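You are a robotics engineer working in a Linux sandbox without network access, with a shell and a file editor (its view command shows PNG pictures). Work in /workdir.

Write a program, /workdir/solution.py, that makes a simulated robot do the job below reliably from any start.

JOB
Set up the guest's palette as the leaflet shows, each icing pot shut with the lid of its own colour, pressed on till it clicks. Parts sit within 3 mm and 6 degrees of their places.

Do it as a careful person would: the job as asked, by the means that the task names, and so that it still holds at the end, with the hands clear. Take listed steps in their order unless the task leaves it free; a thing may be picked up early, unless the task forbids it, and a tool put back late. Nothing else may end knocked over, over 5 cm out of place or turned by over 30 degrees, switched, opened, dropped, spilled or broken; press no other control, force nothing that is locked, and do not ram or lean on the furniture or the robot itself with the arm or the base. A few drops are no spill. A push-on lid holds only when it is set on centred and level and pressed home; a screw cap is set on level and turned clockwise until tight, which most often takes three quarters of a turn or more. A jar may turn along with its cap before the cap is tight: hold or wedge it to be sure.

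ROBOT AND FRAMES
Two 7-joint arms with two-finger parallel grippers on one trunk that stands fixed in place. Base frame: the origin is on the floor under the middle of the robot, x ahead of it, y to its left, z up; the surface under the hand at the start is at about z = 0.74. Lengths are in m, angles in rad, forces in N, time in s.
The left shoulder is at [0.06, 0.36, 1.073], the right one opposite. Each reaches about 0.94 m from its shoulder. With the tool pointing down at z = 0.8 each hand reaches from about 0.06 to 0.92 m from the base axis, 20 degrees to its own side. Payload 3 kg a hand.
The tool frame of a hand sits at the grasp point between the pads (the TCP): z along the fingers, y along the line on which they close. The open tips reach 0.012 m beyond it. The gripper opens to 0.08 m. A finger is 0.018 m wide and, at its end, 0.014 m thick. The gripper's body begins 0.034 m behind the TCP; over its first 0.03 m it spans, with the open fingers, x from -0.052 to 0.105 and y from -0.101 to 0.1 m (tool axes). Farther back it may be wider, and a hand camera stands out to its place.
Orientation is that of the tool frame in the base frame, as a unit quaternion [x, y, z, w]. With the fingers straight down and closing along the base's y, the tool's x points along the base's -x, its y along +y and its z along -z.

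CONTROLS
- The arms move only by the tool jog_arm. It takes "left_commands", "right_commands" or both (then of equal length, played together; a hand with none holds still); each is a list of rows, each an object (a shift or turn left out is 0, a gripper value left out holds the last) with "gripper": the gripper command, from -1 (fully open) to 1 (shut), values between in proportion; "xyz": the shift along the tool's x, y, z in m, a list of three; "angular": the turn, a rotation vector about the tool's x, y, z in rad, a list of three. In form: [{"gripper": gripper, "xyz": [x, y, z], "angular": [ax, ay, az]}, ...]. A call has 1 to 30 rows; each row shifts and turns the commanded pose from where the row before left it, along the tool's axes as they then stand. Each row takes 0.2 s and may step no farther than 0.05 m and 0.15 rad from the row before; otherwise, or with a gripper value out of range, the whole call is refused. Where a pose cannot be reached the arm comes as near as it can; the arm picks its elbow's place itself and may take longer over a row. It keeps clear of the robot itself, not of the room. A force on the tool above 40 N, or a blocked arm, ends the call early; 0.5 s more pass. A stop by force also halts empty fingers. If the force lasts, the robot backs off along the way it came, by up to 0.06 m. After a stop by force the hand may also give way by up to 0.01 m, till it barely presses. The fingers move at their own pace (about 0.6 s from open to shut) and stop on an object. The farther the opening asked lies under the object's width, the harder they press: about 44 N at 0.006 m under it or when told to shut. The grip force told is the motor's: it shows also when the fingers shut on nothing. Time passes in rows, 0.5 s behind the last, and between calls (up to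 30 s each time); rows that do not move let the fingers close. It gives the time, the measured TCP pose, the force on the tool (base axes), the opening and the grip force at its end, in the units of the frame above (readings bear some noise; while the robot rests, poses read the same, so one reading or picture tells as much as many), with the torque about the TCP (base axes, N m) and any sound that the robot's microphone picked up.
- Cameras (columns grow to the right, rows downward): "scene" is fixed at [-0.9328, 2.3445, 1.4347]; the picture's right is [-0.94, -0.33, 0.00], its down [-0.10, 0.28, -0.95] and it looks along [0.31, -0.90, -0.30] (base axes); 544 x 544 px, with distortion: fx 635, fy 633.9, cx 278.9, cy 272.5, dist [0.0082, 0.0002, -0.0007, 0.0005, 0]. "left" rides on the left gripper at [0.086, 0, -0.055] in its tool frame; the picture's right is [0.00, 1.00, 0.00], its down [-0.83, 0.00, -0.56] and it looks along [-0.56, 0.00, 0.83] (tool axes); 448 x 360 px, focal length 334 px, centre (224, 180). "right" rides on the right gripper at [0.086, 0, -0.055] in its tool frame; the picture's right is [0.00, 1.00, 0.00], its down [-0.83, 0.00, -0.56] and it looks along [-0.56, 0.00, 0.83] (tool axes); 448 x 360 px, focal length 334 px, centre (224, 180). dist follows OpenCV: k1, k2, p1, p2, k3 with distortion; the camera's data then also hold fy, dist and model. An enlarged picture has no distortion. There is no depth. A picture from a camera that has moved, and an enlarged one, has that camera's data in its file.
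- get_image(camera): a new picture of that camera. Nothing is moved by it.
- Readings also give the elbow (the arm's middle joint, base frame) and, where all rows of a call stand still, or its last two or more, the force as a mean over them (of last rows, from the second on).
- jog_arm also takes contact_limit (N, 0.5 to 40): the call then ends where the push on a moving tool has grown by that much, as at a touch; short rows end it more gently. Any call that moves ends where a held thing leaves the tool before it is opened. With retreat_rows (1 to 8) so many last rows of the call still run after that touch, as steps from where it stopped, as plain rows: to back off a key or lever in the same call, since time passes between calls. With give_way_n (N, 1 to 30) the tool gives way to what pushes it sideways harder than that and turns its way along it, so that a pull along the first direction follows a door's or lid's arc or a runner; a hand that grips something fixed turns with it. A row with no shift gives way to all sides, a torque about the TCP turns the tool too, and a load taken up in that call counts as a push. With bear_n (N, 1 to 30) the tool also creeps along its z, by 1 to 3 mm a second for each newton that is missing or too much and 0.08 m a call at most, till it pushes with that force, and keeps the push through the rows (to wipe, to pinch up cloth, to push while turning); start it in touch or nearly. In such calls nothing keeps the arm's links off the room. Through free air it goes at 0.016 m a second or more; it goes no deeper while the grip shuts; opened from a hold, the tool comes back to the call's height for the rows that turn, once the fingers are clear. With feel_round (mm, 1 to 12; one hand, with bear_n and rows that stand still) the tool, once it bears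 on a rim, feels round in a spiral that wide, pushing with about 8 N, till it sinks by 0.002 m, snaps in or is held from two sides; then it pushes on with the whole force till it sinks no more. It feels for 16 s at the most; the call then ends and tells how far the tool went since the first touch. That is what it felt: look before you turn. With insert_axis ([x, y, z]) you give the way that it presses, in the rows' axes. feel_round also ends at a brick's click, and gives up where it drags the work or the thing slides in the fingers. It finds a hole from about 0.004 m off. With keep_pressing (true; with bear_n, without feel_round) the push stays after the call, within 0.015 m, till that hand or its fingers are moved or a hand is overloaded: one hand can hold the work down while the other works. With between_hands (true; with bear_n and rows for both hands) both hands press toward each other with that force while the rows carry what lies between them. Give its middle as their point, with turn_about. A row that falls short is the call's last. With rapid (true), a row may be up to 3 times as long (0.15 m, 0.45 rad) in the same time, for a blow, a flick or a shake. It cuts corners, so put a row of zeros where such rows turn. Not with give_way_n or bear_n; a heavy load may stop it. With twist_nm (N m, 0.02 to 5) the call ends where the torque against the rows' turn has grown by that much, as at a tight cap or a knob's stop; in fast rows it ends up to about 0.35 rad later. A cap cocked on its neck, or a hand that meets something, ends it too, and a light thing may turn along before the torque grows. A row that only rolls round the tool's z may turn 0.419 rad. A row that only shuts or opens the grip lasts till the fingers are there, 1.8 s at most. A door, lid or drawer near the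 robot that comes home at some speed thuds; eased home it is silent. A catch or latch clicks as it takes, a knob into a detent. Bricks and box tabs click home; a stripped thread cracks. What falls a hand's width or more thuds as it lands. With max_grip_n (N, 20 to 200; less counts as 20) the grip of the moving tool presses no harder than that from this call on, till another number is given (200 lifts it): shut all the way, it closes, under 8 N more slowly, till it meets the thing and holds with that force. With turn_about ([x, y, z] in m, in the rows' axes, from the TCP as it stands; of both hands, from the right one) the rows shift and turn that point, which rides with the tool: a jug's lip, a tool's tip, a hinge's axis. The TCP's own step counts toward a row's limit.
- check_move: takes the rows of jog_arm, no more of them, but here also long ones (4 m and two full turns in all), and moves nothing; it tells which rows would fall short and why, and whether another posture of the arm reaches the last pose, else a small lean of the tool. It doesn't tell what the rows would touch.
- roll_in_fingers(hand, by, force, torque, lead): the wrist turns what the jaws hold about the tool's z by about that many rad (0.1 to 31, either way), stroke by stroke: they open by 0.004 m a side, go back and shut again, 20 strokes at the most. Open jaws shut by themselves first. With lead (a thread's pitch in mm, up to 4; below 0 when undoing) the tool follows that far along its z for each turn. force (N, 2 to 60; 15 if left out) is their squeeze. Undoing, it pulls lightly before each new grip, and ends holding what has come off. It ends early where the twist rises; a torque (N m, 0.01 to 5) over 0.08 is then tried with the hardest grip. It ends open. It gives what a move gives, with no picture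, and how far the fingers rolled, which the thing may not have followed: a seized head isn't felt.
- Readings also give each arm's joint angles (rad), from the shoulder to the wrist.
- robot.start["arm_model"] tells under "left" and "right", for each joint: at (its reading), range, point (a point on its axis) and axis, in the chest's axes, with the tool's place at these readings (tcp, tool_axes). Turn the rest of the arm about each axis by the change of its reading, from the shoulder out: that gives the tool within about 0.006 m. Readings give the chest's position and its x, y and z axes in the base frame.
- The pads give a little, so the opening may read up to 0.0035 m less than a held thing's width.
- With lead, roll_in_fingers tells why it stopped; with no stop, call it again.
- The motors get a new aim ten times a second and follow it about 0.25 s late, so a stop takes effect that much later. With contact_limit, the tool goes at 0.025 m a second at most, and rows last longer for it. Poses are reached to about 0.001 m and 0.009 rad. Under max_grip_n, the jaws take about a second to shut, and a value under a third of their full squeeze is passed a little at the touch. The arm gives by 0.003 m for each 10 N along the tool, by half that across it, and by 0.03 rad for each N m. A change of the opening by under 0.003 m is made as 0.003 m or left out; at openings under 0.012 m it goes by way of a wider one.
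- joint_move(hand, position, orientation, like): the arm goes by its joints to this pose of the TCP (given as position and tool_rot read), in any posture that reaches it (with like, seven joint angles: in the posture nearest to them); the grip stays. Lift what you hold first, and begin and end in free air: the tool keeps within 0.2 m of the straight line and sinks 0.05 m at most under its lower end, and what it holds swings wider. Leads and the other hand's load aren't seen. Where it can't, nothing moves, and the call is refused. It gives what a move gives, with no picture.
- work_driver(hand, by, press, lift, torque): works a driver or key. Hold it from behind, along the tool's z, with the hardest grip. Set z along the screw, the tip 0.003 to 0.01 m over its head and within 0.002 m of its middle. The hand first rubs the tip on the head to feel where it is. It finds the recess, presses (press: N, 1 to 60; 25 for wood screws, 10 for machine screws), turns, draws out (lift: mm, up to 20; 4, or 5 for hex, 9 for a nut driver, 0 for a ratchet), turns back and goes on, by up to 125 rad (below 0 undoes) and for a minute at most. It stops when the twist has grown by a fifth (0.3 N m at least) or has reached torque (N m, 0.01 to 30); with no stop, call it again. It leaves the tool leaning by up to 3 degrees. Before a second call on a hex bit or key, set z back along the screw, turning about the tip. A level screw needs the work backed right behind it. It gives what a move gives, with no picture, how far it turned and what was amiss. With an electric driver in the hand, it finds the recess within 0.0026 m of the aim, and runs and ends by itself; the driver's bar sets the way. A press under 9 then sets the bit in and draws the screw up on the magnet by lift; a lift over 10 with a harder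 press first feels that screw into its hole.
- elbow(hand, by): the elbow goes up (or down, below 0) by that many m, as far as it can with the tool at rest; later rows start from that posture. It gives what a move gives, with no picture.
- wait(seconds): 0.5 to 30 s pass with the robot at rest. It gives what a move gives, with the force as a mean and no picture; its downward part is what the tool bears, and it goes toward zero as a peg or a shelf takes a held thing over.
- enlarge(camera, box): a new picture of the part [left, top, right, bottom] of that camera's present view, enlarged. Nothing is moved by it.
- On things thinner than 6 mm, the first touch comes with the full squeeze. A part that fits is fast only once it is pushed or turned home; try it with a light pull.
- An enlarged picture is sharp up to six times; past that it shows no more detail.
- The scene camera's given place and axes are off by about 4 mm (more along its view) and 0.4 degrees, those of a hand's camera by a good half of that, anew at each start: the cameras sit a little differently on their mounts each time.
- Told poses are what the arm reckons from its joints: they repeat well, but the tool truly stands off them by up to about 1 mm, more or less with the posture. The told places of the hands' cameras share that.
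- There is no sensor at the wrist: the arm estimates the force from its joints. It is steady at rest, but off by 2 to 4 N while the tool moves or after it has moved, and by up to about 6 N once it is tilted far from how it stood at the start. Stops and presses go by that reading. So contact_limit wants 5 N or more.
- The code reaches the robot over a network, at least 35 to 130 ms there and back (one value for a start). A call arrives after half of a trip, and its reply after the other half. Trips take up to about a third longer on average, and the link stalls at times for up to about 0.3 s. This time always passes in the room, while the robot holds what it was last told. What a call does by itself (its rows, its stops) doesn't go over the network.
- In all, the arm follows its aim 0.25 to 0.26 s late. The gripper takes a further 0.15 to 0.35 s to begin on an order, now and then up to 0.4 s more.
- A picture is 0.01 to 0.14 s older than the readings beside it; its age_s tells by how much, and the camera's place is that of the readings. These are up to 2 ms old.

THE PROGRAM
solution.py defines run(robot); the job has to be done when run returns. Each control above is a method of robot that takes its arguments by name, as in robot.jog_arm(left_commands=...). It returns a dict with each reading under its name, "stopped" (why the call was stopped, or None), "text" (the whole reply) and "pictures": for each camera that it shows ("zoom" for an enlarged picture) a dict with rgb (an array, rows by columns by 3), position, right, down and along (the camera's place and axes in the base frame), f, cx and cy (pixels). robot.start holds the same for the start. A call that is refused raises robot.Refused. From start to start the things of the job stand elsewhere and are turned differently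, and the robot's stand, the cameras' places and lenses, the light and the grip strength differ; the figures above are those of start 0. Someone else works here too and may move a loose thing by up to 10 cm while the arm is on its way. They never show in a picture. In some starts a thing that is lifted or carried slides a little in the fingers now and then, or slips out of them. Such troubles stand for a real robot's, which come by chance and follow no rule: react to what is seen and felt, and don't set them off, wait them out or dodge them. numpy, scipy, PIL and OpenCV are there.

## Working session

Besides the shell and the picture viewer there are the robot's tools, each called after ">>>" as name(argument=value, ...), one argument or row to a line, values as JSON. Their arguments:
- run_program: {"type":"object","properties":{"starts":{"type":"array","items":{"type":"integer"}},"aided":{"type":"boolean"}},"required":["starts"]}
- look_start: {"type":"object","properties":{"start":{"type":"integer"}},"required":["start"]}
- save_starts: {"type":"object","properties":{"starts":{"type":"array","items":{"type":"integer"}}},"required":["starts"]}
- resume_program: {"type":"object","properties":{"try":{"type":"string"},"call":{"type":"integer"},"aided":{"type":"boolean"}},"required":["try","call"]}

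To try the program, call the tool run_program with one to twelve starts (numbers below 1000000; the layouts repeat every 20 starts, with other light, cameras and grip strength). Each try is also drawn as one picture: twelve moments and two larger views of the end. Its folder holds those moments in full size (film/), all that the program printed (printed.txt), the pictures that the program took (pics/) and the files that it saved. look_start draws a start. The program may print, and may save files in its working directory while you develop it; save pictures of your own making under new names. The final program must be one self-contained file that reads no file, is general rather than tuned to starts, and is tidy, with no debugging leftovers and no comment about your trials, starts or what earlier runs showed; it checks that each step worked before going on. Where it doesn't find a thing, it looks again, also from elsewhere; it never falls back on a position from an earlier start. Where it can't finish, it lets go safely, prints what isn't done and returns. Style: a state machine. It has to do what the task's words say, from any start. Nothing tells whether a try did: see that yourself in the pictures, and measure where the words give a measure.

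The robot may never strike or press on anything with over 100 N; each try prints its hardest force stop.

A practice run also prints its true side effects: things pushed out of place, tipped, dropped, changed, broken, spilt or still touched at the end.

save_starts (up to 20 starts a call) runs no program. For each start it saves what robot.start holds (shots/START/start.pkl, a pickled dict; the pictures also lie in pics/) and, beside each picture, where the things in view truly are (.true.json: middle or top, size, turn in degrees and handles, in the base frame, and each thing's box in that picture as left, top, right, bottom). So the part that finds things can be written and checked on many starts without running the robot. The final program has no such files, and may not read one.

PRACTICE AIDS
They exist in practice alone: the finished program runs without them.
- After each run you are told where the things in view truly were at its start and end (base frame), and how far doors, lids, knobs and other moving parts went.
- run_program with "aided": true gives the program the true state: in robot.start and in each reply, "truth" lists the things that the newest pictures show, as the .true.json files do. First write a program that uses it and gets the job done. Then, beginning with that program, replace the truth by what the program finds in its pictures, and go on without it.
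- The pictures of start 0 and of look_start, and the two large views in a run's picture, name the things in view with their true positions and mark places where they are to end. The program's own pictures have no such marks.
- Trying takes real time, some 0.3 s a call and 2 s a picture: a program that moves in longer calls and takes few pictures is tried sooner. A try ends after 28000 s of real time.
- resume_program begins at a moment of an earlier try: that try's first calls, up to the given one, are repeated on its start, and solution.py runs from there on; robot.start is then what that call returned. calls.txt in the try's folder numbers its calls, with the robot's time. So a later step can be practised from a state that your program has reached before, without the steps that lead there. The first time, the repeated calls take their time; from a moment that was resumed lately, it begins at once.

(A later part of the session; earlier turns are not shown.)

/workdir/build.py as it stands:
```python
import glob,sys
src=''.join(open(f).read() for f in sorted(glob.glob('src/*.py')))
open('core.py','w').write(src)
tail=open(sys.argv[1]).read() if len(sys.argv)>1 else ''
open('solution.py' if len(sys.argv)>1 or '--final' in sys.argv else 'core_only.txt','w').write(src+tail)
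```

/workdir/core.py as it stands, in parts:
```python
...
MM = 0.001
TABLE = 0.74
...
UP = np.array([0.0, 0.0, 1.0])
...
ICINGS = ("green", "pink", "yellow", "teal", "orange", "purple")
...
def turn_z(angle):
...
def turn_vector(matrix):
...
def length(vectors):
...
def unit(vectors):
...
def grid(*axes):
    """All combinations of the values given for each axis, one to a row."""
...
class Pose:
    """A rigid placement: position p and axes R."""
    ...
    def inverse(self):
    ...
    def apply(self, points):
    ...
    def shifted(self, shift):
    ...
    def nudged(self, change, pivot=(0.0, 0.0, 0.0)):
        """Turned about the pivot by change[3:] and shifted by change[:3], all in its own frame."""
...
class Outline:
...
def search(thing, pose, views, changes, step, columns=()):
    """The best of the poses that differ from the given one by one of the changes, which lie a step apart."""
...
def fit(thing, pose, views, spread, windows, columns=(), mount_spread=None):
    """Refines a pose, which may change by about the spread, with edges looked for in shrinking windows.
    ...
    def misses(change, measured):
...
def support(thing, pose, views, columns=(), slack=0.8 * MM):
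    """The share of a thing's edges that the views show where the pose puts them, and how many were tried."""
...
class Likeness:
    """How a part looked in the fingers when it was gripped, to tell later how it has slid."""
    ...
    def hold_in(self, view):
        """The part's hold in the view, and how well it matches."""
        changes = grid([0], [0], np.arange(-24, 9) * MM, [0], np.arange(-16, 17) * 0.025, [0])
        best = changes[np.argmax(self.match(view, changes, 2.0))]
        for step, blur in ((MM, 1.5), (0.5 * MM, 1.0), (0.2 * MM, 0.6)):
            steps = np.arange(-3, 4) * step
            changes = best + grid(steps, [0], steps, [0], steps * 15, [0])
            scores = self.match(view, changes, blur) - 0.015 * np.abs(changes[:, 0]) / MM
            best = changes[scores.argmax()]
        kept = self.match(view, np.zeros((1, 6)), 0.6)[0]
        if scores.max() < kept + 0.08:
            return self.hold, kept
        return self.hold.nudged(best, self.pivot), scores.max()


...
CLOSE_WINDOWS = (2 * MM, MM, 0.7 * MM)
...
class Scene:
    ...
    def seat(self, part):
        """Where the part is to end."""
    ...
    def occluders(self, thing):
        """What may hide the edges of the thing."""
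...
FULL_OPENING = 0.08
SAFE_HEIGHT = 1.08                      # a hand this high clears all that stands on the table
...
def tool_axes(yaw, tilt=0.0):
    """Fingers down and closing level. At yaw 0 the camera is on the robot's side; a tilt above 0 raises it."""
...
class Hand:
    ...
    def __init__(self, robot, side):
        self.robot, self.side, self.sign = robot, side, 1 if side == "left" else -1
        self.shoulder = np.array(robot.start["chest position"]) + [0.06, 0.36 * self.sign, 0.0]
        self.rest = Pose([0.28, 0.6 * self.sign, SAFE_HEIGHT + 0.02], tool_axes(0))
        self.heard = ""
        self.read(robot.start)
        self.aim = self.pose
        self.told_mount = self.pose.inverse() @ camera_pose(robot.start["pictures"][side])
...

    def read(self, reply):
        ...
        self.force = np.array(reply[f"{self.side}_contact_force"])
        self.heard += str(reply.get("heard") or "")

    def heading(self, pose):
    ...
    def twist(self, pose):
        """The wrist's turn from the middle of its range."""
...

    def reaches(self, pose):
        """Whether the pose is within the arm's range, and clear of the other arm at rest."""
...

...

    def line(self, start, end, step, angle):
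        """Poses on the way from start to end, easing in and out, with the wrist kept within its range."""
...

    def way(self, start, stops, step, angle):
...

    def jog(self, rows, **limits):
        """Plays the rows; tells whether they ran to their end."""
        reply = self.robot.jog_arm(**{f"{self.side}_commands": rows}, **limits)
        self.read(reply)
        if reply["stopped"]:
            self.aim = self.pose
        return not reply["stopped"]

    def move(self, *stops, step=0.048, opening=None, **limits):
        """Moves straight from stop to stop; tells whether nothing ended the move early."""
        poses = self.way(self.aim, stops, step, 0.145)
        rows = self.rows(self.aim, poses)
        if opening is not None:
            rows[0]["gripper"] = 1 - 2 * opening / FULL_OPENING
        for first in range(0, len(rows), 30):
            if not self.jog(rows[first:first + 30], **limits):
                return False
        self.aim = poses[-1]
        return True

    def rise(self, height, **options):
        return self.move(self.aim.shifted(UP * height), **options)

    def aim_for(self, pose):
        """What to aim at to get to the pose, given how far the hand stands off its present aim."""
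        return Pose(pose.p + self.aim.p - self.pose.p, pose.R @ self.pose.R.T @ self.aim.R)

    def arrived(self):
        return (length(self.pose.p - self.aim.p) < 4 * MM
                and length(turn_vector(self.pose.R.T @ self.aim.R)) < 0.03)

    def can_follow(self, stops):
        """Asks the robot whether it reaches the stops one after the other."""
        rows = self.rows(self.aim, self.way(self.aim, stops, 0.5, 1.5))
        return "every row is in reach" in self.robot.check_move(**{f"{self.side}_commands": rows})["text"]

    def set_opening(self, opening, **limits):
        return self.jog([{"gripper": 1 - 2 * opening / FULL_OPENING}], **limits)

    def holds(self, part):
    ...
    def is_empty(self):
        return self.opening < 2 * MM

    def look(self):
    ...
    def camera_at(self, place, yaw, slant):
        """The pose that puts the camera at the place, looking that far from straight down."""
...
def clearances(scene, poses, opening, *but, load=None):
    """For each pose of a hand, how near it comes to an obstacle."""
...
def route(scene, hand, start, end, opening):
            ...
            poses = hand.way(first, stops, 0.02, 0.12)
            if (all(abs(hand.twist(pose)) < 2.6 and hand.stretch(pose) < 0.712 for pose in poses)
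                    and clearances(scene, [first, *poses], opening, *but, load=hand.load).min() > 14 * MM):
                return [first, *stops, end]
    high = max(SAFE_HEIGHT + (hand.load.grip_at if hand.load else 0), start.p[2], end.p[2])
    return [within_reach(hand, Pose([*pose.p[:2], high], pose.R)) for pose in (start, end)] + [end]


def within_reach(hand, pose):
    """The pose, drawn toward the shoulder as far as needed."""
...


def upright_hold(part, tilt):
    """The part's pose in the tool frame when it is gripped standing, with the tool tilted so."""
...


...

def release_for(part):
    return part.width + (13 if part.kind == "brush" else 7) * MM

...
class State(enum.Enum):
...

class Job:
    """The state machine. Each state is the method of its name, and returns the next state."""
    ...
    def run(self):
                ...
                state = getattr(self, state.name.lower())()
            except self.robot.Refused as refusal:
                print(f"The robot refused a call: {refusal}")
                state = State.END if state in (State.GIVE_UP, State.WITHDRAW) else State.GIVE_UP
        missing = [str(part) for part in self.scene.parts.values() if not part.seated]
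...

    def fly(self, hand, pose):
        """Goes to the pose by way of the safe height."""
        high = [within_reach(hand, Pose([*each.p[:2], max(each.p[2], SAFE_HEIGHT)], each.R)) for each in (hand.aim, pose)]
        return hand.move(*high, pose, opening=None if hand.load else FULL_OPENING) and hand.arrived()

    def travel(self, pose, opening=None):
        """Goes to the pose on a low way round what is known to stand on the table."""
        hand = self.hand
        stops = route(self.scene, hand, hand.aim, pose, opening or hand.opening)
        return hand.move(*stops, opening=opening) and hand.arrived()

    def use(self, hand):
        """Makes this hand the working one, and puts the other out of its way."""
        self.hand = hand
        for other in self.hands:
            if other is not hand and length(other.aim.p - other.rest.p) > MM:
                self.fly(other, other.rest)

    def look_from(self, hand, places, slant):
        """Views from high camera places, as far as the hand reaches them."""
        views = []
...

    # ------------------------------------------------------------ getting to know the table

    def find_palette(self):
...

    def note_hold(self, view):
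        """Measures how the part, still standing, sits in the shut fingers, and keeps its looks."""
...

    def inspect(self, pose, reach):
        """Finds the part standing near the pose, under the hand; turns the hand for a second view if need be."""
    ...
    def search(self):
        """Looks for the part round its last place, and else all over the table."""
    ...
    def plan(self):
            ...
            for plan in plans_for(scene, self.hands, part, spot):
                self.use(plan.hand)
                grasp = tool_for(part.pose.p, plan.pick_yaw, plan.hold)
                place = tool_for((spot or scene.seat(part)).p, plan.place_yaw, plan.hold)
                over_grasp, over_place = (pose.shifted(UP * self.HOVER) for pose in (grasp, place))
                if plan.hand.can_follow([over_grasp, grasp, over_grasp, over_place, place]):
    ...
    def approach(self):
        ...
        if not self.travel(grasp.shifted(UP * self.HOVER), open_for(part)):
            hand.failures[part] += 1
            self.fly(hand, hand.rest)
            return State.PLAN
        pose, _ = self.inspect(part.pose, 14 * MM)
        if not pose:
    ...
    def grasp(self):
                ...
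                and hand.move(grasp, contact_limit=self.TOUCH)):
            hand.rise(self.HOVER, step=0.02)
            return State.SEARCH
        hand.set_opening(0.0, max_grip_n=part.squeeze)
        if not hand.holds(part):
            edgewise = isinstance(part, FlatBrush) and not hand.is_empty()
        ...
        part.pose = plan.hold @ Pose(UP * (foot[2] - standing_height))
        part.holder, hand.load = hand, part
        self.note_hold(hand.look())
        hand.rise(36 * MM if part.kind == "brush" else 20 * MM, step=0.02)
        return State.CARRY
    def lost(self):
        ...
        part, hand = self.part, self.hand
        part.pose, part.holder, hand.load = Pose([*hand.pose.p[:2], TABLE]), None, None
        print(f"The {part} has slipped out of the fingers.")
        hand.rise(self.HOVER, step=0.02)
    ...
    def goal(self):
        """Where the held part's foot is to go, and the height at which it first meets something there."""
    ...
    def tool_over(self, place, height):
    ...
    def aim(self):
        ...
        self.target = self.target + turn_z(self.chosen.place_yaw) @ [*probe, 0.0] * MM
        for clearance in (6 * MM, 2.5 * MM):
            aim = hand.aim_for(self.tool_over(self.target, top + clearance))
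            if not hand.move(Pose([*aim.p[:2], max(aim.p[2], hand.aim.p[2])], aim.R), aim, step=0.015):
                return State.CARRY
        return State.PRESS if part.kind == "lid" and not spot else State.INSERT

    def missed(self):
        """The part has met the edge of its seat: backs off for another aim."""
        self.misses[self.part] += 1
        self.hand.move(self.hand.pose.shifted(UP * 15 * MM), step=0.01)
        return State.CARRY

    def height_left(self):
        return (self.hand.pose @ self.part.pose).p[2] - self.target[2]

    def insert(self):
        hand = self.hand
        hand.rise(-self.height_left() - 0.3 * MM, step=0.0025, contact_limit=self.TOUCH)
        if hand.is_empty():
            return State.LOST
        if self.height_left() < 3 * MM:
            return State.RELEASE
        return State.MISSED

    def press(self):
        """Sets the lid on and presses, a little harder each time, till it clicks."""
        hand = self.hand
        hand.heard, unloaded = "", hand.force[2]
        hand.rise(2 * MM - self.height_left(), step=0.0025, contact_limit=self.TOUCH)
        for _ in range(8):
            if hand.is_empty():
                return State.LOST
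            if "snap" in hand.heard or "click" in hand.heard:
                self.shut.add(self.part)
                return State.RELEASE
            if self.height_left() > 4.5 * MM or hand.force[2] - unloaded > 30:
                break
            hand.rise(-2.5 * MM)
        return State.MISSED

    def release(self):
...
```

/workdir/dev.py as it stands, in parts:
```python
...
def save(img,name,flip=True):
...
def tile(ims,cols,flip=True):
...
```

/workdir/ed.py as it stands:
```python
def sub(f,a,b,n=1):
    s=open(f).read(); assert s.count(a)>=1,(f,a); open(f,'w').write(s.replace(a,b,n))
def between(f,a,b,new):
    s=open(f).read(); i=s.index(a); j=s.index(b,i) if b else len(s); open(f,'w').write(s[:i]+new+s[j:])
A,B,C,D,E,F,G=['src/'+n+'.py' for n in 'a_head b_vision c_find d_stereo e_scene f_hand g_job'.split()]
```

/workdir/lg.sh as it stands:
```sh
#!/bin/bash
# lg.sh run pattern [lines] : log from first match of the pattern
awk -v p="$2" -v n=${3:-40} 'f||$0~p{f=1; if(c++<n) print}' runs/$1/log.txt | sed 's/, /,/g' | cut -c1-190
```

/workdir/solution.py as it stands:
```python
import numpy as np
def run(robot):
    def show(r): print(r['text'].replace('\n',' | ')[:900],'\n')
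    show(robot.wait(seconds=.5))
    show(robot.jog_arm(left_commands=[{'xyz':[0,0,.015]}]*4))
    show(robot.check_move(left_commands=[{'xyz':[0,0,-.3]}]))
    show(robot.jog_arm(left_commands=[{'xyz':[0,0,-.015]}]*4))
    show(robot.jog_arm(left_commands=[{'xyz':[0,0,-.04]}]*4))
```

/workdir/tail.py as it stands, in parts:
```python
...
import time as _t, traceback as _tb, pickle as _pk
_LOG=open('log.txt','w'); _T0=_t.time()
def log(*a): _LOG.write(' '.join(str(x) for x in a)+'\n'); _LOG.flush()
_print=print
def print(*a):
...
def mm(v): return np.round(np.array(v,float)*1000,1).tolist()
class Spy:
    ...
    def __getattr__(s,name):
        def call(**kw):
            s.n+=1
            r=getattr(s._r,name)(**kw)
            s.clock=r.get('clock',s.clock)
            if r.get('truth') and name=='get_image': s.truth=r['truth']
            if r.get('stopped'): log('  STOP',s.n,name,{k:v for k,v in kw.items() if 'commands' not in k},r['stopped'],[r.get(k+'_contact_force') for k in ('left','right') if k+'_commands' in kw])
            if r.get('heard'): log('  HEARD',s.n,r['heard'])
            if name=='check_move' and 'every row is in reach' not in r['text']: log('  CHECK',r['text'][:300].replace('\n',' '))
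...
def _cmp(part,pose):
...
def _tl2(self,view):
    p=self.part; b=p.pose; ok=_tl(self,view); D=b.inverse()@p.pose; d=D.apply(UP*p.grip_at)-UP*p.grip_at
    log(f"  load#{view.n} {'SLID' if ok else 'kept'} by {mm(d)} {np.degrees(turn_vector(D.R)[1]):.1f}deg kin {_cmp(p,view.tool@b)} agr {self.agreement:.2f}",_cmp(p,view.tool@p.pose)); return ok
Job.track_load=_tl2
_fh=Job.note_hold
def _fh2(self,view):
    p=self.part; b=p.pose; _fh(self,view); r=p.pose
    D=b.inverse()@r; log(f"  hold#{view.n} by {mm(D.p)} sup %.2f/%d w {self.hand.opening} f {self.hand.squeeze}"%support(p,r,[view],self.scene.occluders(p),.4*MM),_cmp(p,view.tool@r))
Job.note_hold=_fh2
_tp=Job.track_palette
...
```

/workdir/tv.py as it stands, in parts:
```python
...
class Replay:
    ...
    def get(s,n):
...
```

>>> resume_program(
  try="012_start12",
  call=90,
)

```text
start 12: the program ran to its end; ended at 154 s after 5 calls; force stops 0; side effects: none; picture: runs/016_start12/film.png
truly, at the start (base frame, m): welled palette middle [0.488, 0.008, 0.757], turned -87.0 degrees; icing pot middle [0.316, 0.224, 0.757], turned 5.0 degrees; icing pot middle [0.303, 0.023, 0.757], turned 114.0 degrees; icing pot middle [0.576, 0.212, 0.757], turned 72.0 degrees; icing pot middle [0.315, 0.12, 0.757], turned -72.0 degrees; icing pot middle [0.503, 0.237, 0.757], turned 32.0 degrees; icing pot middle [0.427, 0.271, 0.757], turned 148.0 degrees; sprinkle shaker middle [0.357, 0.299, 0.77], turned 75.0 degrees; sprinkle shaker middle [0.576, 0.28, 0.77], turned -10.0 degrees; round brush middle [0.567, -0.211, 0.813], turned -104.0 degrees; flat brush middle [0.554, -0.262, 0.806], turned -104.0 degrees; pot lid middle [0.354, -0.274, 0.745], turned 83.0 degrees; pot lid middle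 [0.353, -0.341, 0.745], turned -87.0 degrees; pot lid middle [0.428, -0.211, 0.745], turned 94.0 degrees; pot lid middle [0.439, -0.348, 0.745], turned -98.0 degrees; gable biscuit middle [0.571, -0.46, 0.807], turned -90.0 degrees
truly, at the end (base frame, m): welled palette middle [0.488, 0.008, 0.757], turned -87.0 degrees; icing pot middle [0.316, 0.224, 0.757], turned 5.0 degrees; icing pot middle [0.551, -0.074, 0.76], turned 114.0 degrees; icing pot middle [0.502, -0.111, 0.76], turned 72.0 degrees; icing pot middle [0.315, 0.12, 0.757], turned -72.0 degrees; icing pot middle [0.503, 0.237, 0.757], turned 32.0 degrees; icing pot middle [0.427, 0.271, 0.757], turned 148.0 degrees; sprinkle shaker middle [0.357, 0.299, 0.77], turned 75.0 degrees; sprinkle shaker middle [0.576, 0.28, 0.77], turned -10.0 degrees; round brush middle [0.567, -0.211, 0.813], turned -104.0 degrees; flat brush middle [0.554, -0.262, 0.806], turned -104.0 degrees; pot lid middle [0.354, -0.274, 0.745], turned 83.0 degrees; pot lid middle [0.353, -0.341, 0.745], turned -87.0 degrees; pot lid middle [0.428, -0.211, 0.745], turned 94.0 degrees; pot lid middle [0.313, -0.134, 0.745], turned 7.0 degrees; pot lid middle [0.439, -0.348, 0.745], turned -98.0 degrees
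05, 0.14] | left_gripper_width: 0.0518 | left_finger_force: 0.2 | left_joint angles: [-1.285, 0.044, 1.648, 3.035, -0.374, 0.119, -0.443] | left_elbow: [0.1407, 0.344, 1.389] | left hand out of reach, approached as far as the arm can: row 2 (row 2: joint 4 at its end (1 is at the shoulder); short by 0.011 m and 0.0 rad) | right_position: [0.2802, -0.6002, 1.1] | right_tool_rot: [0.001, 1.0, 0.0, 0.002] | right_contact_force: [1.2, 0.2, -0.2] | right_ft_torque: [-0.06, 0.11, 0.09] | right_gripper_width: 0.08 | right_finger_force: 0.2 | right_joint angles: [-2.686, 1.36, 2.269, 2.571, -0.864, 1.731, 0.024] | right_elbow: [-0.1801, -0.548, 1.1909] | left joints allow a turn about the tool's z of: [0.175, -2.443] | chest position:  

every row is in reach 

clock: 152.9 | left_position: [0.3168, 0.2257, 0.8694] | left_tool_rot: [0.555, 0.832, 0.0, -0.001] | left_contact_force: [-0.7, 1.5, -0.8] | left_ft_torque: [-0.12, 0.1, 0.03] | left_gripper_width: 0.0518 | left_finger_force: 0.1 | left_joint angles: [-1.876, 0.497, 2.093, 3.011, -0.866, 0.574, -0.126] | left_elbow: [0.0942, 0.4909, 1.37] | right_position: [0.2804, -0.6004, 1.0998] | right_tool_rot: [0.001, 1.0, 0.0, 0.002] | right_contact_force: [0.8, -1.2, -0.8] | right_ft_torque: [-0.03, 0.07, -0.05] | right_gripper_width: 0.08 | right_finger_force: 0.1 | right_joint angles: [-2.686, 1.36, 2.269, 2.571, -0.862, 1.731, 0.024] | right_elbow: [-0.1801, -0.548, 1.1909] | left joints allow a turn about the tool's z of: [0.349, -2.269] | chest position: [0.0001, -0.0002, 1.0729] | chest axes: [[1.0, 0.0001, -0.0001], [-0.0001, 1.0, 0.0002], [0.0001, -0.0002, 1.0]] 

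clock: 154.2 | left_position: [0.3167, 0.2259, 1.0297] | left_tool_rot: [0.556, 0.831, 0.0, 0.001] | left_contact_force: [-0.6, 1.8, -0.6] | left_ft_torque: [-0.13, -0.19, 0.18] | left_gripper_width: 0.0518 | left_finger_force: 0.1 | left_joint angles: [-1.965, 1.016, 2.466, 2.855, -0.595, 1.246, -0.188] | left_elbow: [0.0169, 0.597, 1.2938] | right_position: [0.2804, -0.6001, 1.0999] | right_tool_rot: [0.001, 1.0, 0.0, 0.002] | right_contact_force: [0.3, -0.4, -0.7] | right_ft_torque: [-0.09, 0.04, 0.04] | right_gripper_width: 0.08 | right_finger_force: 0.0 | right_joint angles: [-2.686, 1.36, 2.269, 2.571, -0.862, 1.731, 0.024] | right_elbow: [-0.1801, -0.548, 1.1909] | left joints allow a turn about the tool's z of: [3.84, -2.443] | chest position: [0.0, 0.0001, 1.0729] | chest axes: [[1.0, 0.0, 0.0], [0.0, 1.0, -0.0001], [0.0, 0.0001, 1.0]]
```

```bash
cd /workdir; grep -v CHECK runs/012_start13/log.txt | awk '/plan yellow pot/{f=1} f' | cut -c1-200 | head -40; python - <<'E'
from tv import *
R=Replay('012_start13')
for n in list(R.V)[-8:]:
    d=R.V[n]; print(n,d['side'],np.round(d['pose'][0],3),np.round(d['aim'][0],3),np.degrees(length(turn_vector(d['pose'][1].T@d['aim'][1]))).round(1))
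E
grep -v CHECK runs/012_start12/log.txt | awk '/plan teal lid/{f=1} f' | cut -c1-200 | head -8;  awk '/plan teal lid/{f=1} f' runs/012_start12/log.txt | grep CHECK | cut -c1-170 | sed -E 's/row [0-9,]+//g; s/short by.*rad//' | sort | uniq -c | sort -rn | head -5
```

```text
[110 194s 238r] plan yellow pot right
  plan right cost 2.74 tilt 0 yaw 60 60 at [374.2, 131.5, 740.0] spot None
[111 194s 239r] approach yellow pot right
  seen err [-1.7, -0.9, 0.0] tilt 0.0/0
[113 198s 244r] grasp yellow pot right
  hold#117 by [1.0, 0.5, 0.0] sup 0.79/67 w 0.0387 f 23.9 err [-1.7, -0.6, -0.0] tilt 0.2/0
[118 203s 251r] carry yellow pot right
  STOP 119 jog_arm {} stopped in row 8 (right hand): the held thing left the tool; the commanded pose is now the measured one [[-1.0, 0.0, 0.9]]
[119 205s 255r] carry yellow pot right
[120 207s 257r] aim yellow pot right
[121 207s 258r] lost yellow pot right
PRINT The yellow pot has slipped out of the fingers.
[122 208s 259r] search yellow pot right
[128 217s 271r] find_palette yellow pot right
[131 227s 282r] survey yellow pot left
  mounts [([85.2, -0.7, -54.1], [85.0, -0.9, -53.3], [4.4, 0.0, 0.6]), ([85.9, -0.0, -54.9], [88.8, 1.0, -56.9], [4.5, 1.3, 2.4])] pal [468.8, -95.0, 740.0] -90.16 missing ['yellow pot']
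[181 295s 380r] next_part yellow pot right
[181 295s 380r] search yellow pot right
[181 295s 380r] find_palette yellow pot right
[185 324s 403r] survey yellow pot left
  mounts [([85.2, -0.7, -54.1], [84.9, -1.3, -53.5], [2.7, 0.4, -0.6]), ([85.9, -0.0, -54.9], [88.6, 1.1, -56.9], [5.1, 1.7, 2.6])] pal [469.0, -95.1, 740.0] -90.17 missing ['yellow pot']
[235 391s 495r] next_part yellow pot right
[235 391s 495r] search yellow pot right
[235 391s 495r] find_palette yellow pot right
[239 420s 516r] survey yellow pot left
  STOP 284 jog_arm {} stopped in row 12 (left hand): the force on the tool passed its limit at 48 N (the readings are from after the stop) (hand on the other arm); the commanded pose is now the measur
  STOP 285 jog_arm {} stopped in row 2 (left hand): the arm was blocked (hand on the other arm); the commanded pose is now the measured one [[0.2, -1.6, 0.6]]
  STOP 286 jog_arm {} stopped in row 2 (right hand): the arm was blocked (forearm on the other arm); the commanded pose is now the measured one [[0.8, 0.1, 0.4]]
  mounts [([85.2, -0.7, -54.1], [84.7, -0.8, -53.3], [4.1, -0.4, -0.5]), ([85.9, -0.0, -54.9], [89.2, 1.3, -56.7], [3.0, 0.2, 2.9])] pal [469.3, -94.4, 740.0] -90.17 missing ['yellow pot']
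[286 475s 595r] next_part yellow pot right
[286 475s 595r] search yellow pot right
PRINT The yellow pot is nowhere to be seen.
[286 475s 595r] give_up yellow pot right
[286 475s 595r] withdraw yellow pot right
  STOP 287 jog_arm {} stopped in row 4 (left hand): the force on the tool passed its limit at 40 N (the readings are from after the stop); the commanded pose is now the measured one [[-1.2, -1.0, 3.1]
PRINT Not done: yellow pot, teal pot, orange pot, purple pot, teal lid, orange lid, purple lid, green lid, pink lid, yellow lid, white shaker, black shaker, red brush, blue brush.
end 287 492.8 604.890739440918
269 right [ 0.66 -0.27  1.12] [ 0.66 -0.27  1.12] 0.3
271 right [ 0.59 -0.23  1.12] [ 0.59 -0.23  1.12] 0.2
273 right [ 0.59 -0.3   1.12] [ 0.59 -0.3   1.12] 0.3
275 right [ 0.46 -0.48  1.11] [ 0.46 -0.47  1.11] 0.2
277 right [ 0.51 -0.48  1.11] [ 0.51 -0.47  1.11] 0.2
279 right [ 0.44 -0.44  1.11] [ 0.44 -0.43  1.11] 0.2
281 right [ 0.44 -0.51  1.11] [ 0.44 -0.51  1.11] 0.2
283 right [ 0.45 -0.11  0.91] [ 0.45 -0.11  0.91] 0.1
[218 272s 429r] plan teal lid left
PRINT No hand has a clear way to take the teal lid.
[271 278s 519r] search teal lid right
[277 290s 528r] plan teal lid right
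  plan right cost 3.99 tilt 12 yaw 38 52 at [281.4, -257.9, 740.0] spot None
[278 290s 529r] approach teal lid right
[280 300s 536r] plan teal lid right
PRINT No hand has a clear way to take the teal lid.
     65   CHECK right hand would fall short:  3, 4, 5, 6 (: the arm would meet the robot's body; ; another posture of the arm reaches the
     36   CHECK right hand would fall short:  3, 4, 5, 6, 7, 8, 9 (: the arm would meet the robot's body; ; another posture of the arm re
     35   CHECK right hand would fall short:  3, 4, 5, 6, 7 (: the arm would meet the robot's body; ; another posture of the arm reaches 
     32   CHECK right hand would fall short:  3, 4, 5, 6 (: the arm would meet the robot's body; ; another posture of the arm reaches the 
     19   CHECK right hand would fall short:  3, 4, 5, 6, 7, 8, 9, 10 (: the arm would meet the robot's body; ; another posture of the ar
```

```bash
cd /workdir; cat runs/012_start*/log.txt runs/010_start*/log.txt | grep -E "load#" | python -c "
import sys,re
n=0
for l in sys.stdin:
    m=re.search(r'kin err \[(.*?)\] tilt ([0-9.]+)/([0-9]+)',l)
    if not m: continue
    e=[float(x) for x in m[1].split(',')]; n+=1
    if abs(e[2])>1.6 or max(abs(e[0]),abs(e[1]))>2.6: print(l.strip().replace(', ',',')[:150])
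print(n)" | head -30; grep -h "  plan " runs/012_start*/log.txt | awk '{print $6}' | sort | uniq -c; ./lg.sh 012_start8 "plan red brush" 16
```

```text
load#176 kept by [0.0,0.0,0.0] 0.0deg kin err [35.3,218.7,78.7] tilt 0.1/0 agr 0.68 err [35.3,218.7,78.7] tilt 0.1/0
load#354 SLID by [-1.0,0.0,3.3] -18.3deg kin err [-8.2,-8.4,-6.3] tilt 0.3/17 agr 0.52 err [-0.0,-0.3,-0.9] tilt 18.4/17
load#358 SLID by [-0.9,0.0,3.2] -17.6deg kin err [-7.1,-8.3,-5.9] tilt 0.1/16 agr 0.50 err [0.9,-0.4,-0.9] tilt 17.5/16
load#360 SLID by [-0.0,0.0,-0.5] 18.0deg kin err [-0.3,-0.2,-1.8] tilt 0.3/2 agr 0.47 err [-9.1,-9.0,-0.4] tilt 17.9/2
load#362 SLID by [-0.1,0.0,0.2] -16.0deg kin err [-8.6,-8.8,-3.3] tilt 0.1/16 agr 0.48 err [-1.1,-0.8,-1.5] tilt 15.9/16
load#165 kept by [0.0,0.0,0.0] 0.0deg kin err [89.6,-33.8,77.2] tilt 0.2/0 agr 0.67 err [89.6,-33.8,77.2] tilt 0.2/0
load#159 kept by [0.0,0.0,-0.0] 0.0deg kin err [90.6,-50.5,78.4] tilt 0.2/0 agr 0.59 err [90.6,-50.5,78.4] tilt 0.2/0
load#164 kept by [0.0,0.0,0.0] 0.0deg kin err [118.4,164.6,77.9] tilt 0.2/0 agr 0.54 err [118.4,164.6,77.9] tilt 0.2/0
130
     99 0
     22 12
      2 22
      1 30
[397 583s 760r] plan red brush left
  plan right cost 2.80 tilt 0 yaw -93 83 at [608.9,-357.2,744.0] spot None
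[399 590s 765r] approach red brush right
  seen err [0.3,1.0,0.5] tilt 1.3/0
[404 600s 773r] grasp red brush right
  hold#408 by [0.0,0.0,0.0] sup 0.00/0 w 0.0082 f 27.7 err [-0.1,1.7,-0.7] tilt 0.1/1
[409 606s 778r] carry red brush right
[411 617s 789r] carry red brush right
[412 618s 790r] carry red brush right
[413 619s 791r] carry red brush right
[414 620s 793r] carry red brush right
[415 622s 794r] carry red brush right
[416 623s 795r] carry red brush right
[417 624s 796r] carry red brush right
[418 625s 797r] carry red brush right
[419 626s 798r] carry red brush right
```

```bash
cd /workdir; python - <<'E'
from tv import *
ims=[]
for run in ('012_start6','012_start8'):
  R=Replay(run)
  for col in ('red','blue'):
    ns=[n for n in R.V if R.V[n]['part']==('brush',col) and R.V[n]['parts']['brush',col][1]]
    for n in ns[:2]:
        v,sc,p=R.get(n); ims.append(cv2.resize(v.rgb[20:260,144:304],None,fx=2,fy=2,interpolation=cv2.INTER_CUBIC))
save(tile(ims[:6],6,False),'v/a.png',False)
E
```

```text
(no output)
```

View /workdir/v/a.png

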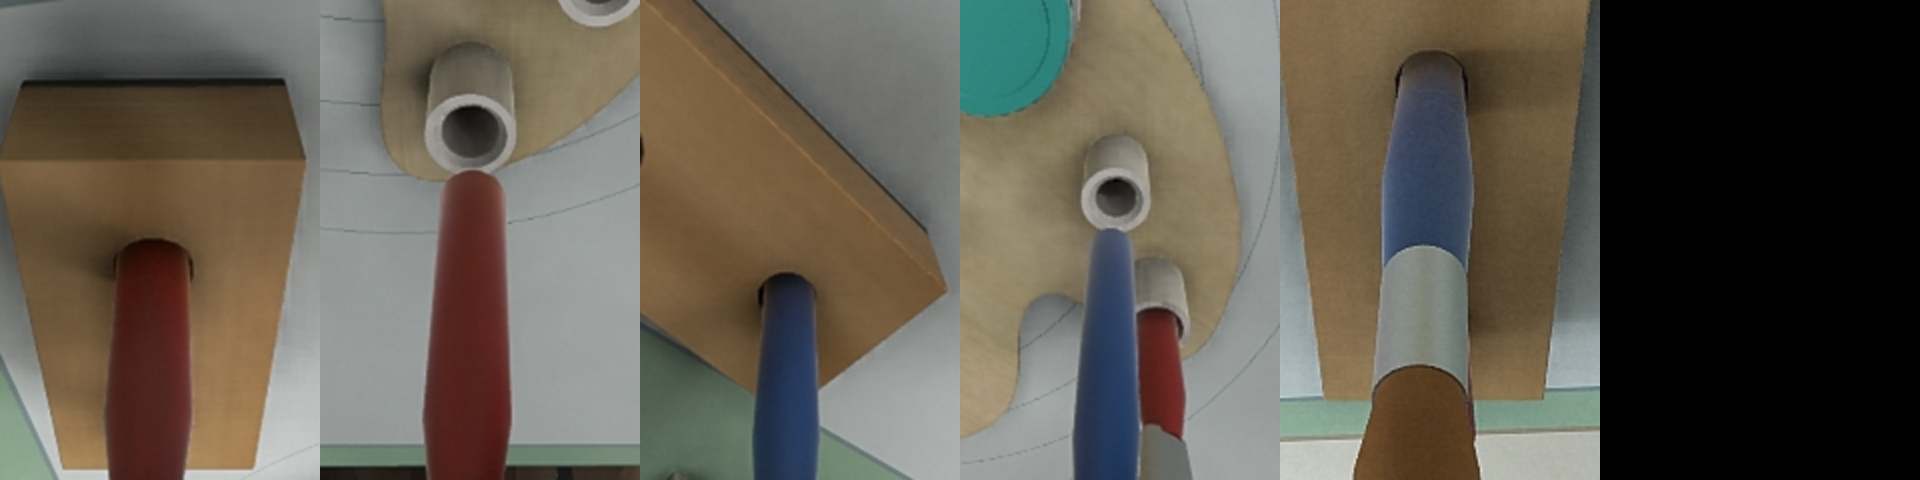

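```bash
cd /workdir; f=$(grep -l "load#354 SLID" runs/01[02]_start*/log.txt); echo $f; r=$(basename $(dirname $f)); grep -B12 -A12 "load#354" $f | sed 's/, /,/g' | cut -c1-170; python - $r <<'E'
from tv import *
import sys
R=Replay(sys.argv[1]); ims=[]
for n in [n for n in R.V if 349<n<364][:4]:
    v,sc,p=R.get(n); ims.append(v.rgb); print(n)
save(tile(ims,4,False),'v/a.png',False)
E
```

```text
runs/012_start11/log.txt
[339 477s 654r] next_part red brush right
[339 477s 654r] plan blue brush right
  plan right cost 0.06 tilt 0 yaw 38 45 at [641.0,-315.2,744.0] spot None
[340 477s 654r] approach blue brush right
  seen err [-1.0,-0.2,0.0] tilt 0.5/0
[345 485s 662r] grasp blue brush right
  hold#349 by [0.0,0.0,0.0] sup 0.00/19 w 0.0076 f 30.4 err [-0.7,-0.8,-0.5] tilt 0.1/0
[350 492s 668r] carry blue brush right
[351 495s 674r] aim blue brush right
  load#352 SLID by [0.0,0.0,-5.2] 17.2deg kin err [-0.8,-1.1,1.6] tilt 0.2/0 agr 0.46 err [-9.2,-9.5,-1.8] tilt 17.0/0
[352 495s 675r] carry blue brush right
[353 498s 679r] aim blue brush right
  load#354 SLID by [-1.0,0.0,3.3] -18.3deg kin err [-8.2,-8.4,-6.3] tilt 0.3/17 agr 0.52 err [-0.0,-0.3,-0.9] tilt 18.4/17
[354 498s 680r] carry blue brush right
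[355 503s 687r] aim blue brush right
  load#356 SLID by [-0.1,0.0,-3.3] 17.0deg kin err [0.6,-0.5,-0.8] tilt 0.2/1 agr 0.46 err [-7.7,-8.8,-2.4] tilt 16.9/1
[356 503s 689r] carry blue brush right
[357 506s 692r] aim blue brush right
  load#358 SLID by [-0.9,0.0,3.2] -17.6deg kin err [-7.1,-8.3,-5.9] tilt 0.1/16 agr 0.50 err [0.9,-0.4,-0.9] tilt 17.5/16
[358 506s 694r] carry blue brush right
[359 512s 701r] aim blue brush right
  load#360 SLID by [-0.0,0.0,-0.5] 18.0deg kin err [-0.3,-0.2,-1.8] tilt 0.3/2 agr 0.47 err [-9.1,-9.0,-0.4] tilt 17.9/2
[360 512s 702r] carry blue brush right
[361 514s 705r] aim blue brush right
  load#362 SLID by [-0.1,0.0,0.2] -16.0deg kin err [-8.6,-8.8,-3.3] tilt 0.1/16 agr 0.48 err [-1.1,-0.8,-1.5] tilt 15.9/16
352
354
356
358
```

View /workdir/v/a.png

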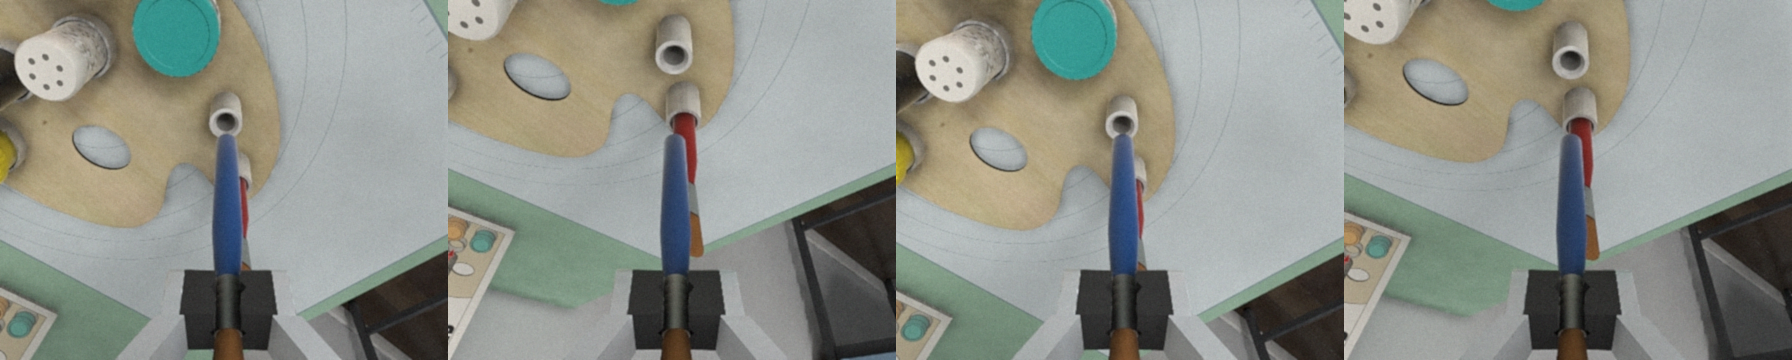

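```bash
cd /workdir
python - <<'E'
from ed import *
sub(F,'''        self.heard = ""
''','''        self.heard, self.slipped = "", False
''')
sub(F,'''        self.heard += str(reply.get("heard") or "")
''','''        self.joints = reply[f"{self.side}_joint angles"]
        self.heard += str(reply.get("heard") or "")
        self.slipped |= "left the tool" in (reply["stopped"] or "")
''')
between(F,"    def reaches(self","    def line(self",'''    def reaches(self, pose, slack=0.0):
        """Whether the pose is within the arm's range, and clear of the other arm at rest."""
        other_arm = np.array([self.shoulder, self.rest.p])[:, None, :2] * [1, -1]
        apart = length(other_arm - pose.apply([0 * UP, -0.2 * UP])[:, :2]).min(1)
        return (0.224 - slack < self.stretch(pose) < 0.703 + slack and abs(self.twist(pose)) < 2.45 + 15 * slack
                and np.all(apart + slack > [0.26, 0.32]))

    def effort(self, pose):
        """How near the pose comes to the arm's limits, and how far it lies on the other arm's side."""
        stretch = self.stretch(pose)
        return (0.25 * (self.twist(pose) - self.sign * 0.5) ** 2 + 30 * max(0, stretch - 0.66)
                + 50 * max(0, 0.26 - stretch) + 5 * max(0, -self.sign * pose.p[1] - 0.1))

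    def within_reach(self, pose):
        """The pose, drawn toward the shoulder or pushed away from it as far as needed."""
        outward = 5 * MM * unit((pose.p - self.shoulder) * [1, 1, 0])
        for _ in range(100):
            stretch = self.stretch(pose)
            if 0.23 < stretch < 0.705:
                break
            pose = pose.shifted(outward if stretch < 0.5 else -outward)
        return pose

    def is_wound_up(self):
        """Whether the shoulder has turned far from the posture that has the elbow on top."""
        return abs(self.joints[2]) > 1.3

''')
between(F,"    def jog(self","    def rise(self",'''    def jog(self, rows, **limits):
        """Plays the rows; tells whether they ran to their end."""
        reply = self.robot.jog_arm(**{f"{self.side}_commands": rows}, **limits)
        self.read(reply)
        if reply["stopped"] or "out of reach" in reply["text"]:
            self.aim = self.pose
            return False
        return True

    def move(self, *stops, step=0.048, opening=None, **limits):
        """Moves straight from stop to stop; tells whether nothing ended the move early."""
        poses = self.way(self.aim, stops, step, 0.145)
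        rows = self.rows(self.aim, poses)
        if opening is not None:
            rows[0]["gripper"] = 1 - 2 * opening / FULL_OPENING
        if not all(self.jog(rows[first:first + 30], **limits) for first in range(0, len(rows), 30)):
            return False
        return self.settle(poses[-1])

    def swing_to(self, pose):
        """Goes to the pose by the joints, which also brings the elbow back on top; for free air only."""
        posture = [-self.heading(pose), -0.3, 0.0, 2.4, 0.0, 1.0, self.twist(pose) - self.sign * np.pi / 4]
        try:
            self.read(self.robot.joint_move(hand=self.side, position=pose.p.tolist(), like=list(map(float, posture)),
                                            orientation=Rotation.from_matrix(pose.R).as_quat().tolist()))
        except self.robot.Refused:
            return self.move(pose)
        return self.settle(pose)

    def settle(self, pose):
        """Takes the pose as the aim, unless the hand has stayed far from it."""
        self.aim = pose
        near = self.arrived(15 * MM, 0.1)
        if not near:
            self.aim = self.pose
        return near

''')
between(F,"    def arrived(self","    def can_follow",'''    def arrived(self, distance=4 * MM, angle=0.03):
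        return length(self.pose.p - self.aim.p) < distance and length(turn_vector(self.pose.R.T @ self.aim.R)) < angle

''')
sub(F,'''        return self.opening < 2 * MM
''','''        return self.slipped or self.opening < 2 * MM
''')
sub(F,'''            if (all(abs(hand.twist(pose)) < 2.6 and hand.stretch(pose) < 0.712 for pose in poses)
''','''            if (all(hand.reaches(pose, 9 * MM) for pose in poses)
''')
sub(F,"[within_reach(hand, Pose([*pose.p[:2], high], pose.R))","[hand.within_reach(Pose([*pose.p[:2], high], pose.R))")
between(F,"def within_reach(hand","def upright_hold","")
import re
s=open(G).read(); s=s.replace("within_reach(hand, ","hand.within_reach("); open(G,'w').write(s)
between(G,"    def fly(self","    def travel",'''    def fly(self, hand, pose):
        """Goes to the pose by way of the safe height."""
        up, over = (hand.within_reach(Pose([*each.p[:2], max(each.p[2], SAFE_HEIGHT)], each.R))
                    for each in (hand.aim, pose))
        opening = None if hand.load else FULL_OPENING
        if length(over.p - up.p) < 0.1 and not hand.is_wound_up():
            return hand.move(up, over, pose, opening=opening)
        hand.move(up, opening=opening)
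        return hand.pose.p[2] > SAFE_HEIGHT - 0.05 and hand.swing_to(over) and (
            length(pose.p - over.p) < MM or hand.move(pose))

''')
between(G,"    def use(self","    def look_from",'''    def use(self, hand):
        """Makes this hand the working one, and puts the other out of its way."""
        self.hand = hand
        for other in self.hands:
            if other is not hand and length(other.pose.p - other.rest.p) > 0.02:
                if not any(self.fly(other, other.rest) for _ in range(3)):
                    raise Stuck(f"The {other.side} arm can't get out of the way.")

''')
sub(G,'''class Job:''','''class Stuck(Exception):
    """The robot can't go on."""


class Job:''')
sub(G,'''            except self.robot.Refused as refusal:
                print(f"The robot refused a call: {refusal}")
''','''            except (Stuck, self.robot.Refused) as trouble:
                print(trouble)
''')
sub(G,'''                self.use(plan.hand)
''','''                self.use(plan.hand)
                if plan.hand.is_wound_up():
                    self.fly(plan.hand, plan.hand.within_reach(Pose([*plan.hand.aim.p[:2], SAFE_HEIGHT], plan.hand.aim.R)))
''')
# brushes: no likeness
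between(G,"    def note_hold","    def inspect",'''    def note_hold(self):
        """Measures how the part, still standing, sits in the shut fingers, and keeps its looks."""
        part, columns, view = self.part, self.scene.occluders(self.part), self.hand.look()
        part.pose = fit(part, part.pose, [view], (MM, 0.5 * MM, 0, 0, 0, 0), (3 * MM, *CLOSE_WINDOWS), columns)
        self.likeness = Likeness(part, view, columns)

    def track_load(self, view):
        """Finds how the part lies in the fingers by now; tells whether it has slid much."""
        part, before = self.part, self.part.pose
        if part.kind == "brush":
            pose = search(part, part.pose, [view], grid([0], [0], [0], [0], np.arange(-30, 31) * 0.01, [0]), MM)
            pose = fit(part, pose, [view], (0, 0, 0, 0.005, 0.02, 0), CLOSE_WINDOWS)
            if support(part, pose, [view])[0] > 0.6:
                part.pose = pose
        else:
            part.pose = self.likeness.hold_in(view)
        return length(part.pose.p - before.p) > 4 * MM or (before.inverse() @ part.pose).lean > 0.06

''')
sub(G,'''        part.holder, hand.load = hand, part
        self.note_hold(hand.look())
''','''        part.holder, hand.load, hand.slipped = hand, part, False
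        if part.kind != "brush":
            self.note_hold()
''')
sub(B,'''        """The part's hold in the view, and how well it matches."""
''','''        """The part's hold in the view."""
        if len(self.points) < 100:
            return self.hold
''')
sub(B,'''        if scores.max() < kept + 0.08:
            return self.hold, kept
        return self.hold.nudged(best, self.pivot), scores.max()
''','''        return self.hold.nudged(best, self.pivot) if scores.max() > kept + 0.08 else self.hold
''')
sub(G,'''        hand.set_opening(0.0, max_grip_n=part.squeeze)
        if not hand.holds(part):''','''        hand.set_opening(0.0, max_grip_n=part.squeeze)
        if not hand.holds(part):''')
sub(G,'''            hand.rise(self.HOVER, step=0.02)
            return State.SEARCH
        hand.set_opening(0.0''','''            hand.failures[part] += 1
            hand.rise(self.HOVER, step=0.02)
            return State.SEARCH
        hand.set_opening(0.0''')
between(G,"        for clearance in (6 * MM","    def release",'''        for clearance in (6 * MM, 2.5 * MM):
            aim = hand.aim_for(self.tool_over(self.target, top + clearance))
            level = Pose([*aim.p[:2], max(aim.p[2], hand.aim.p[2])], aim.R)
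            if not hand.move(level, aim, step=0.015, contact_limit=self.TOUCH):
                return State.MISSED
        return State.PRESS if part.kind == "lid" and not spot else State.INSERT

    def missed(self):
        """The part has met the edge of its seat: backs off for another aim."""
        part, hand = self.part, self.hand
        early = (hand.pose @ part.pose).p[2] - self.goal()[1]
        if part.kind == "brush" and 2.5 * MM < early < 20 * MM:
            part.pose = part.pose @ Pose(-UP * early)
        self.misses[part] += 1
        hand.move(hand.pose.shifted(UP * 15 * MM), step=0.01)
        return State.CARRY

    def height_left(self):
        return (self.hand.pose @ self.part.pose).p[2] - self.target[2]

    def insert(self):
        hand = self.hand
        hand.rise(-self.height_left() - 0.3 * MM, step=0.0025, contact_limit=self.TOUCH)
        if hand.is_empty():
            return State.LOST
        depth = self.goal()[1] - self.target[2]
        return State.RELEASE if self.height_left() < max(0.4 * depth, 3 * MM) else State.MISSED

    def press(self):
        """Eases the lid on in small steps, in which it centres the pot, and presses till it clicks."""
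        hand = self.hand
        hand.heard, unloaded = "", hand.force[2]
        for _ in range(20):
            entering = self.height_left() > 4 * MM
            if hand.force[2] - unloaded > (8 if entering else 30):
                break
            hand.rise(-1.5 * MM if entering else -2.5 * MM)
            if "snap" in hand.heard or "click" in hand.heard:
                self.shut.add(self.part)
                return State.RELEASE
            if hand.is_empty():
                return State.LOST
        return State.MISSED

''')
sub('tail.py',''' agr {self.agreement:.2f}''','')
between('tail.py',"def _fh2","Job.note_hold=",'''def _fh2(self):
    p=self.part; b=p.pose; _fh(self); r=p.pose
    D=b.inverse()@r; log(f"  hold#{self.robot.n} by {mm(D.p)} w {self.hand.opening} f {self.hand.squeeze}",_cmp(p,self.hand.pose@r))
''')
sub('tail.py',"            if r.get('heard')","""            if name!='check_move' and 'out of reach' in r.get('text',''): log('  SHORT',s.n,[l for l in r['text'].split('\\n') if 'out of reach' in l][0][:200])
            if name in('jog_arm','joint_move'):
                sd=kw.get('hand') or ('left' if 'left_commands' in kw else 'right'); _JL.write(f"{s.n} {name} {sd} {r[sd+'_position']} {r[sd+'_joint angles']}\\n")
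            if r.get('heard')""")
sub('tail.py',"            r=getattr(s._r,name)(**kw)\n","""            try: r=getattr(s._r,name)(**kw)
            except s.Refused as e: log('  REFUSED',s.n,name,str(e)[:200]); raise
""")
sub('tail.py',"_T0=_t.time()","_JL=open('joints.txt','w',buffering=1); _T0=_t.time()")
E
python build.py tail.py; python -m pyflakes core.py 2>/dev/null | head; python -c "import core"
```

```text
(no output)
```

```bash
cd /workdir; python - <<'E'
from ed import *
sub(G,'''        part.pose, part.holder, hand.load = Pose([*hand.pose.p[:2], TABLE]), None, None
''','''        part.pose, part.holder, hand.load, hand.slipped = Pose([*hand.pose.p[:2], TABLE]), None, None, False
''')
sub(G,"part.holder, hand.load, hand.slipped = hand, part, False","part.holder, hand.load = hand, part")
sub(G,'''    # ------------------------------------------------------------ getting to know the table
''','''    def look_round(self, place, distance):
        """Views of a place from three sides, with the hand that is better placed for it."""
        self.use(min(self.hands, key=lambda hand: abs(length((hand.shoulder - place)[:2]) - 0.5)
                     - 0.1 * (hand is self.hand)))
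        hand, views, slant = self.hand, [], 0.42
        for twist in sorted((-1.7, 0.0, 1.7), key=lambda twist: abs(twist - hand.twist(hand.aim)))[:1]:
            twists = (-1.7, 0.0, 1.7) if twist < 0 else (1.7, 0.0, -1.7)
        for twist in twists:
            yaw = hand.heading(Pose(place)) + twist - hand.sign * np.pi / 4
            back = turn_z(yaw) @ [-np.sin(slant), 0.0, np.cos(slant)]
            pose = hand.within_reach(hand.camera_at(place + distance * back, yaw, slant))
            while clearances(self.scene, [pose], FULL_OPENING)[0] < 25 * MM:
                pose = hand.within_reach(pose.shifted(UP * 0.02))
            self.travel(pose, FULL_OPENING)
            views.append(hand.look())
        return views

    # ------------------------------------------------------------ getting to know the table
''')
E
cat > tail_drop.py <<'E'

def run(robot):
    global _J
    J=_J=Job(Spy(robot)); rng=np.random.default_rng(int(abs(robot.start['left_position'][0])*1e4))
    out=[]
    def go(state,until):
        for _ in range(12):
            if state in until: return state
            state=getattr(J,state.name.lower())()
        return state
    try:
        go(State.FIND_PALETTE,[State.NEXT_PART])
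        cols=list(rng.permutation(ICINGS))
        for key in [('pot',cols[0]),('shaker','white'),('lid',cols[1]),('shaker','black'),('pot',cols[2]),('lid',cols[3]),('brush','red'),('brush','blue')]:
            part=J.part=J.scene.parts[key]
            if go(State.PLAN,[State.CARRY,State.SEARCH,State.GIVE_UP]) is not State.CARRY: continue
            h=J.hand; f=rng.uniform(.3,1.); p=(1-f)*h.pose.p+f*J.scene.seat(part).p
            yaw=J.chosen.pick_yaw
            R=tool_axes(yaw,rng.uniform(.55,.8)*(part.kind!='brush')+(.3 if part.kind=='lid' else 0))
            tool=h.within_reach(Pose([*p[:2],h.pose.p[2]],R))
            while clearances(J.scene,[tool],h.opening,part,load=part)[0]<12*MM: tool=tool.shifted(UP*.005)
            if not h.is_empty(): J.travel(tool)
            h.set_opening(.08); part.holder=h.load=None; h.slipped=False; part.pose=None
            place=np.array([*h.pose.p[:2],TABLE]); h.rise(.08)
            wide=J.look_round(place,.45)
            T=[t for v in wide for t in (_VIEWS[v.n]['truth']['things'] if isinstance(_VIEWS[v.n]['truth'],dict) else _VIEWS[v.n]['truth'])]
            nm={'pot':'icing pot','lid':'pot lid','shaker':'sprinkle shaker'}.get(part.kind) or ('flat brush' if part.colour=='red' else 'round brush')
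            known=[q.pose.apply(UP*q.height/2) for q in J.scene.parts.values() if q.pose and q.kind==part.kind]+[o['true']['centre'] for o in out if o['true'] and o['key'][0]==part.kind]
            T=[t for t in T if t['name']==nm and all(length(np.array(t['centre'])-k)>.012 for k in known)]
            t=min(T,key=lambda t:length(np.array(t['centre'])-place)) if T else None
            near=J.look_round(np.array(t['centre']),.27) if t else []
            log('DROP',key,mm(place),t)
            _print(key,mm(place)[:2],t and (t['centre'],t['tilt']))
            out.append(dict(key=key,place=place,true=t,wide=[v.n for v in wide],near=[v.n for v in near]))
            if t: J.scene.block=J.scene.block+[(*t['centre'][:2],.03,TABLE,t['centre'][2]+.025)]
    except Exception: log(_tb.format_exc()); _print(_tb.format_exc()[-600:])
    finally: _pk.dump(_VIEWS,open('views.pkl','wb')); _pk.dump(out,open('drops.pkl','wb'))
E
cat tail.py tail_drop.py > /tmp/td.py; python build.py /tmp/td.py; python -c "import solution"
```

```text
(no output)
```

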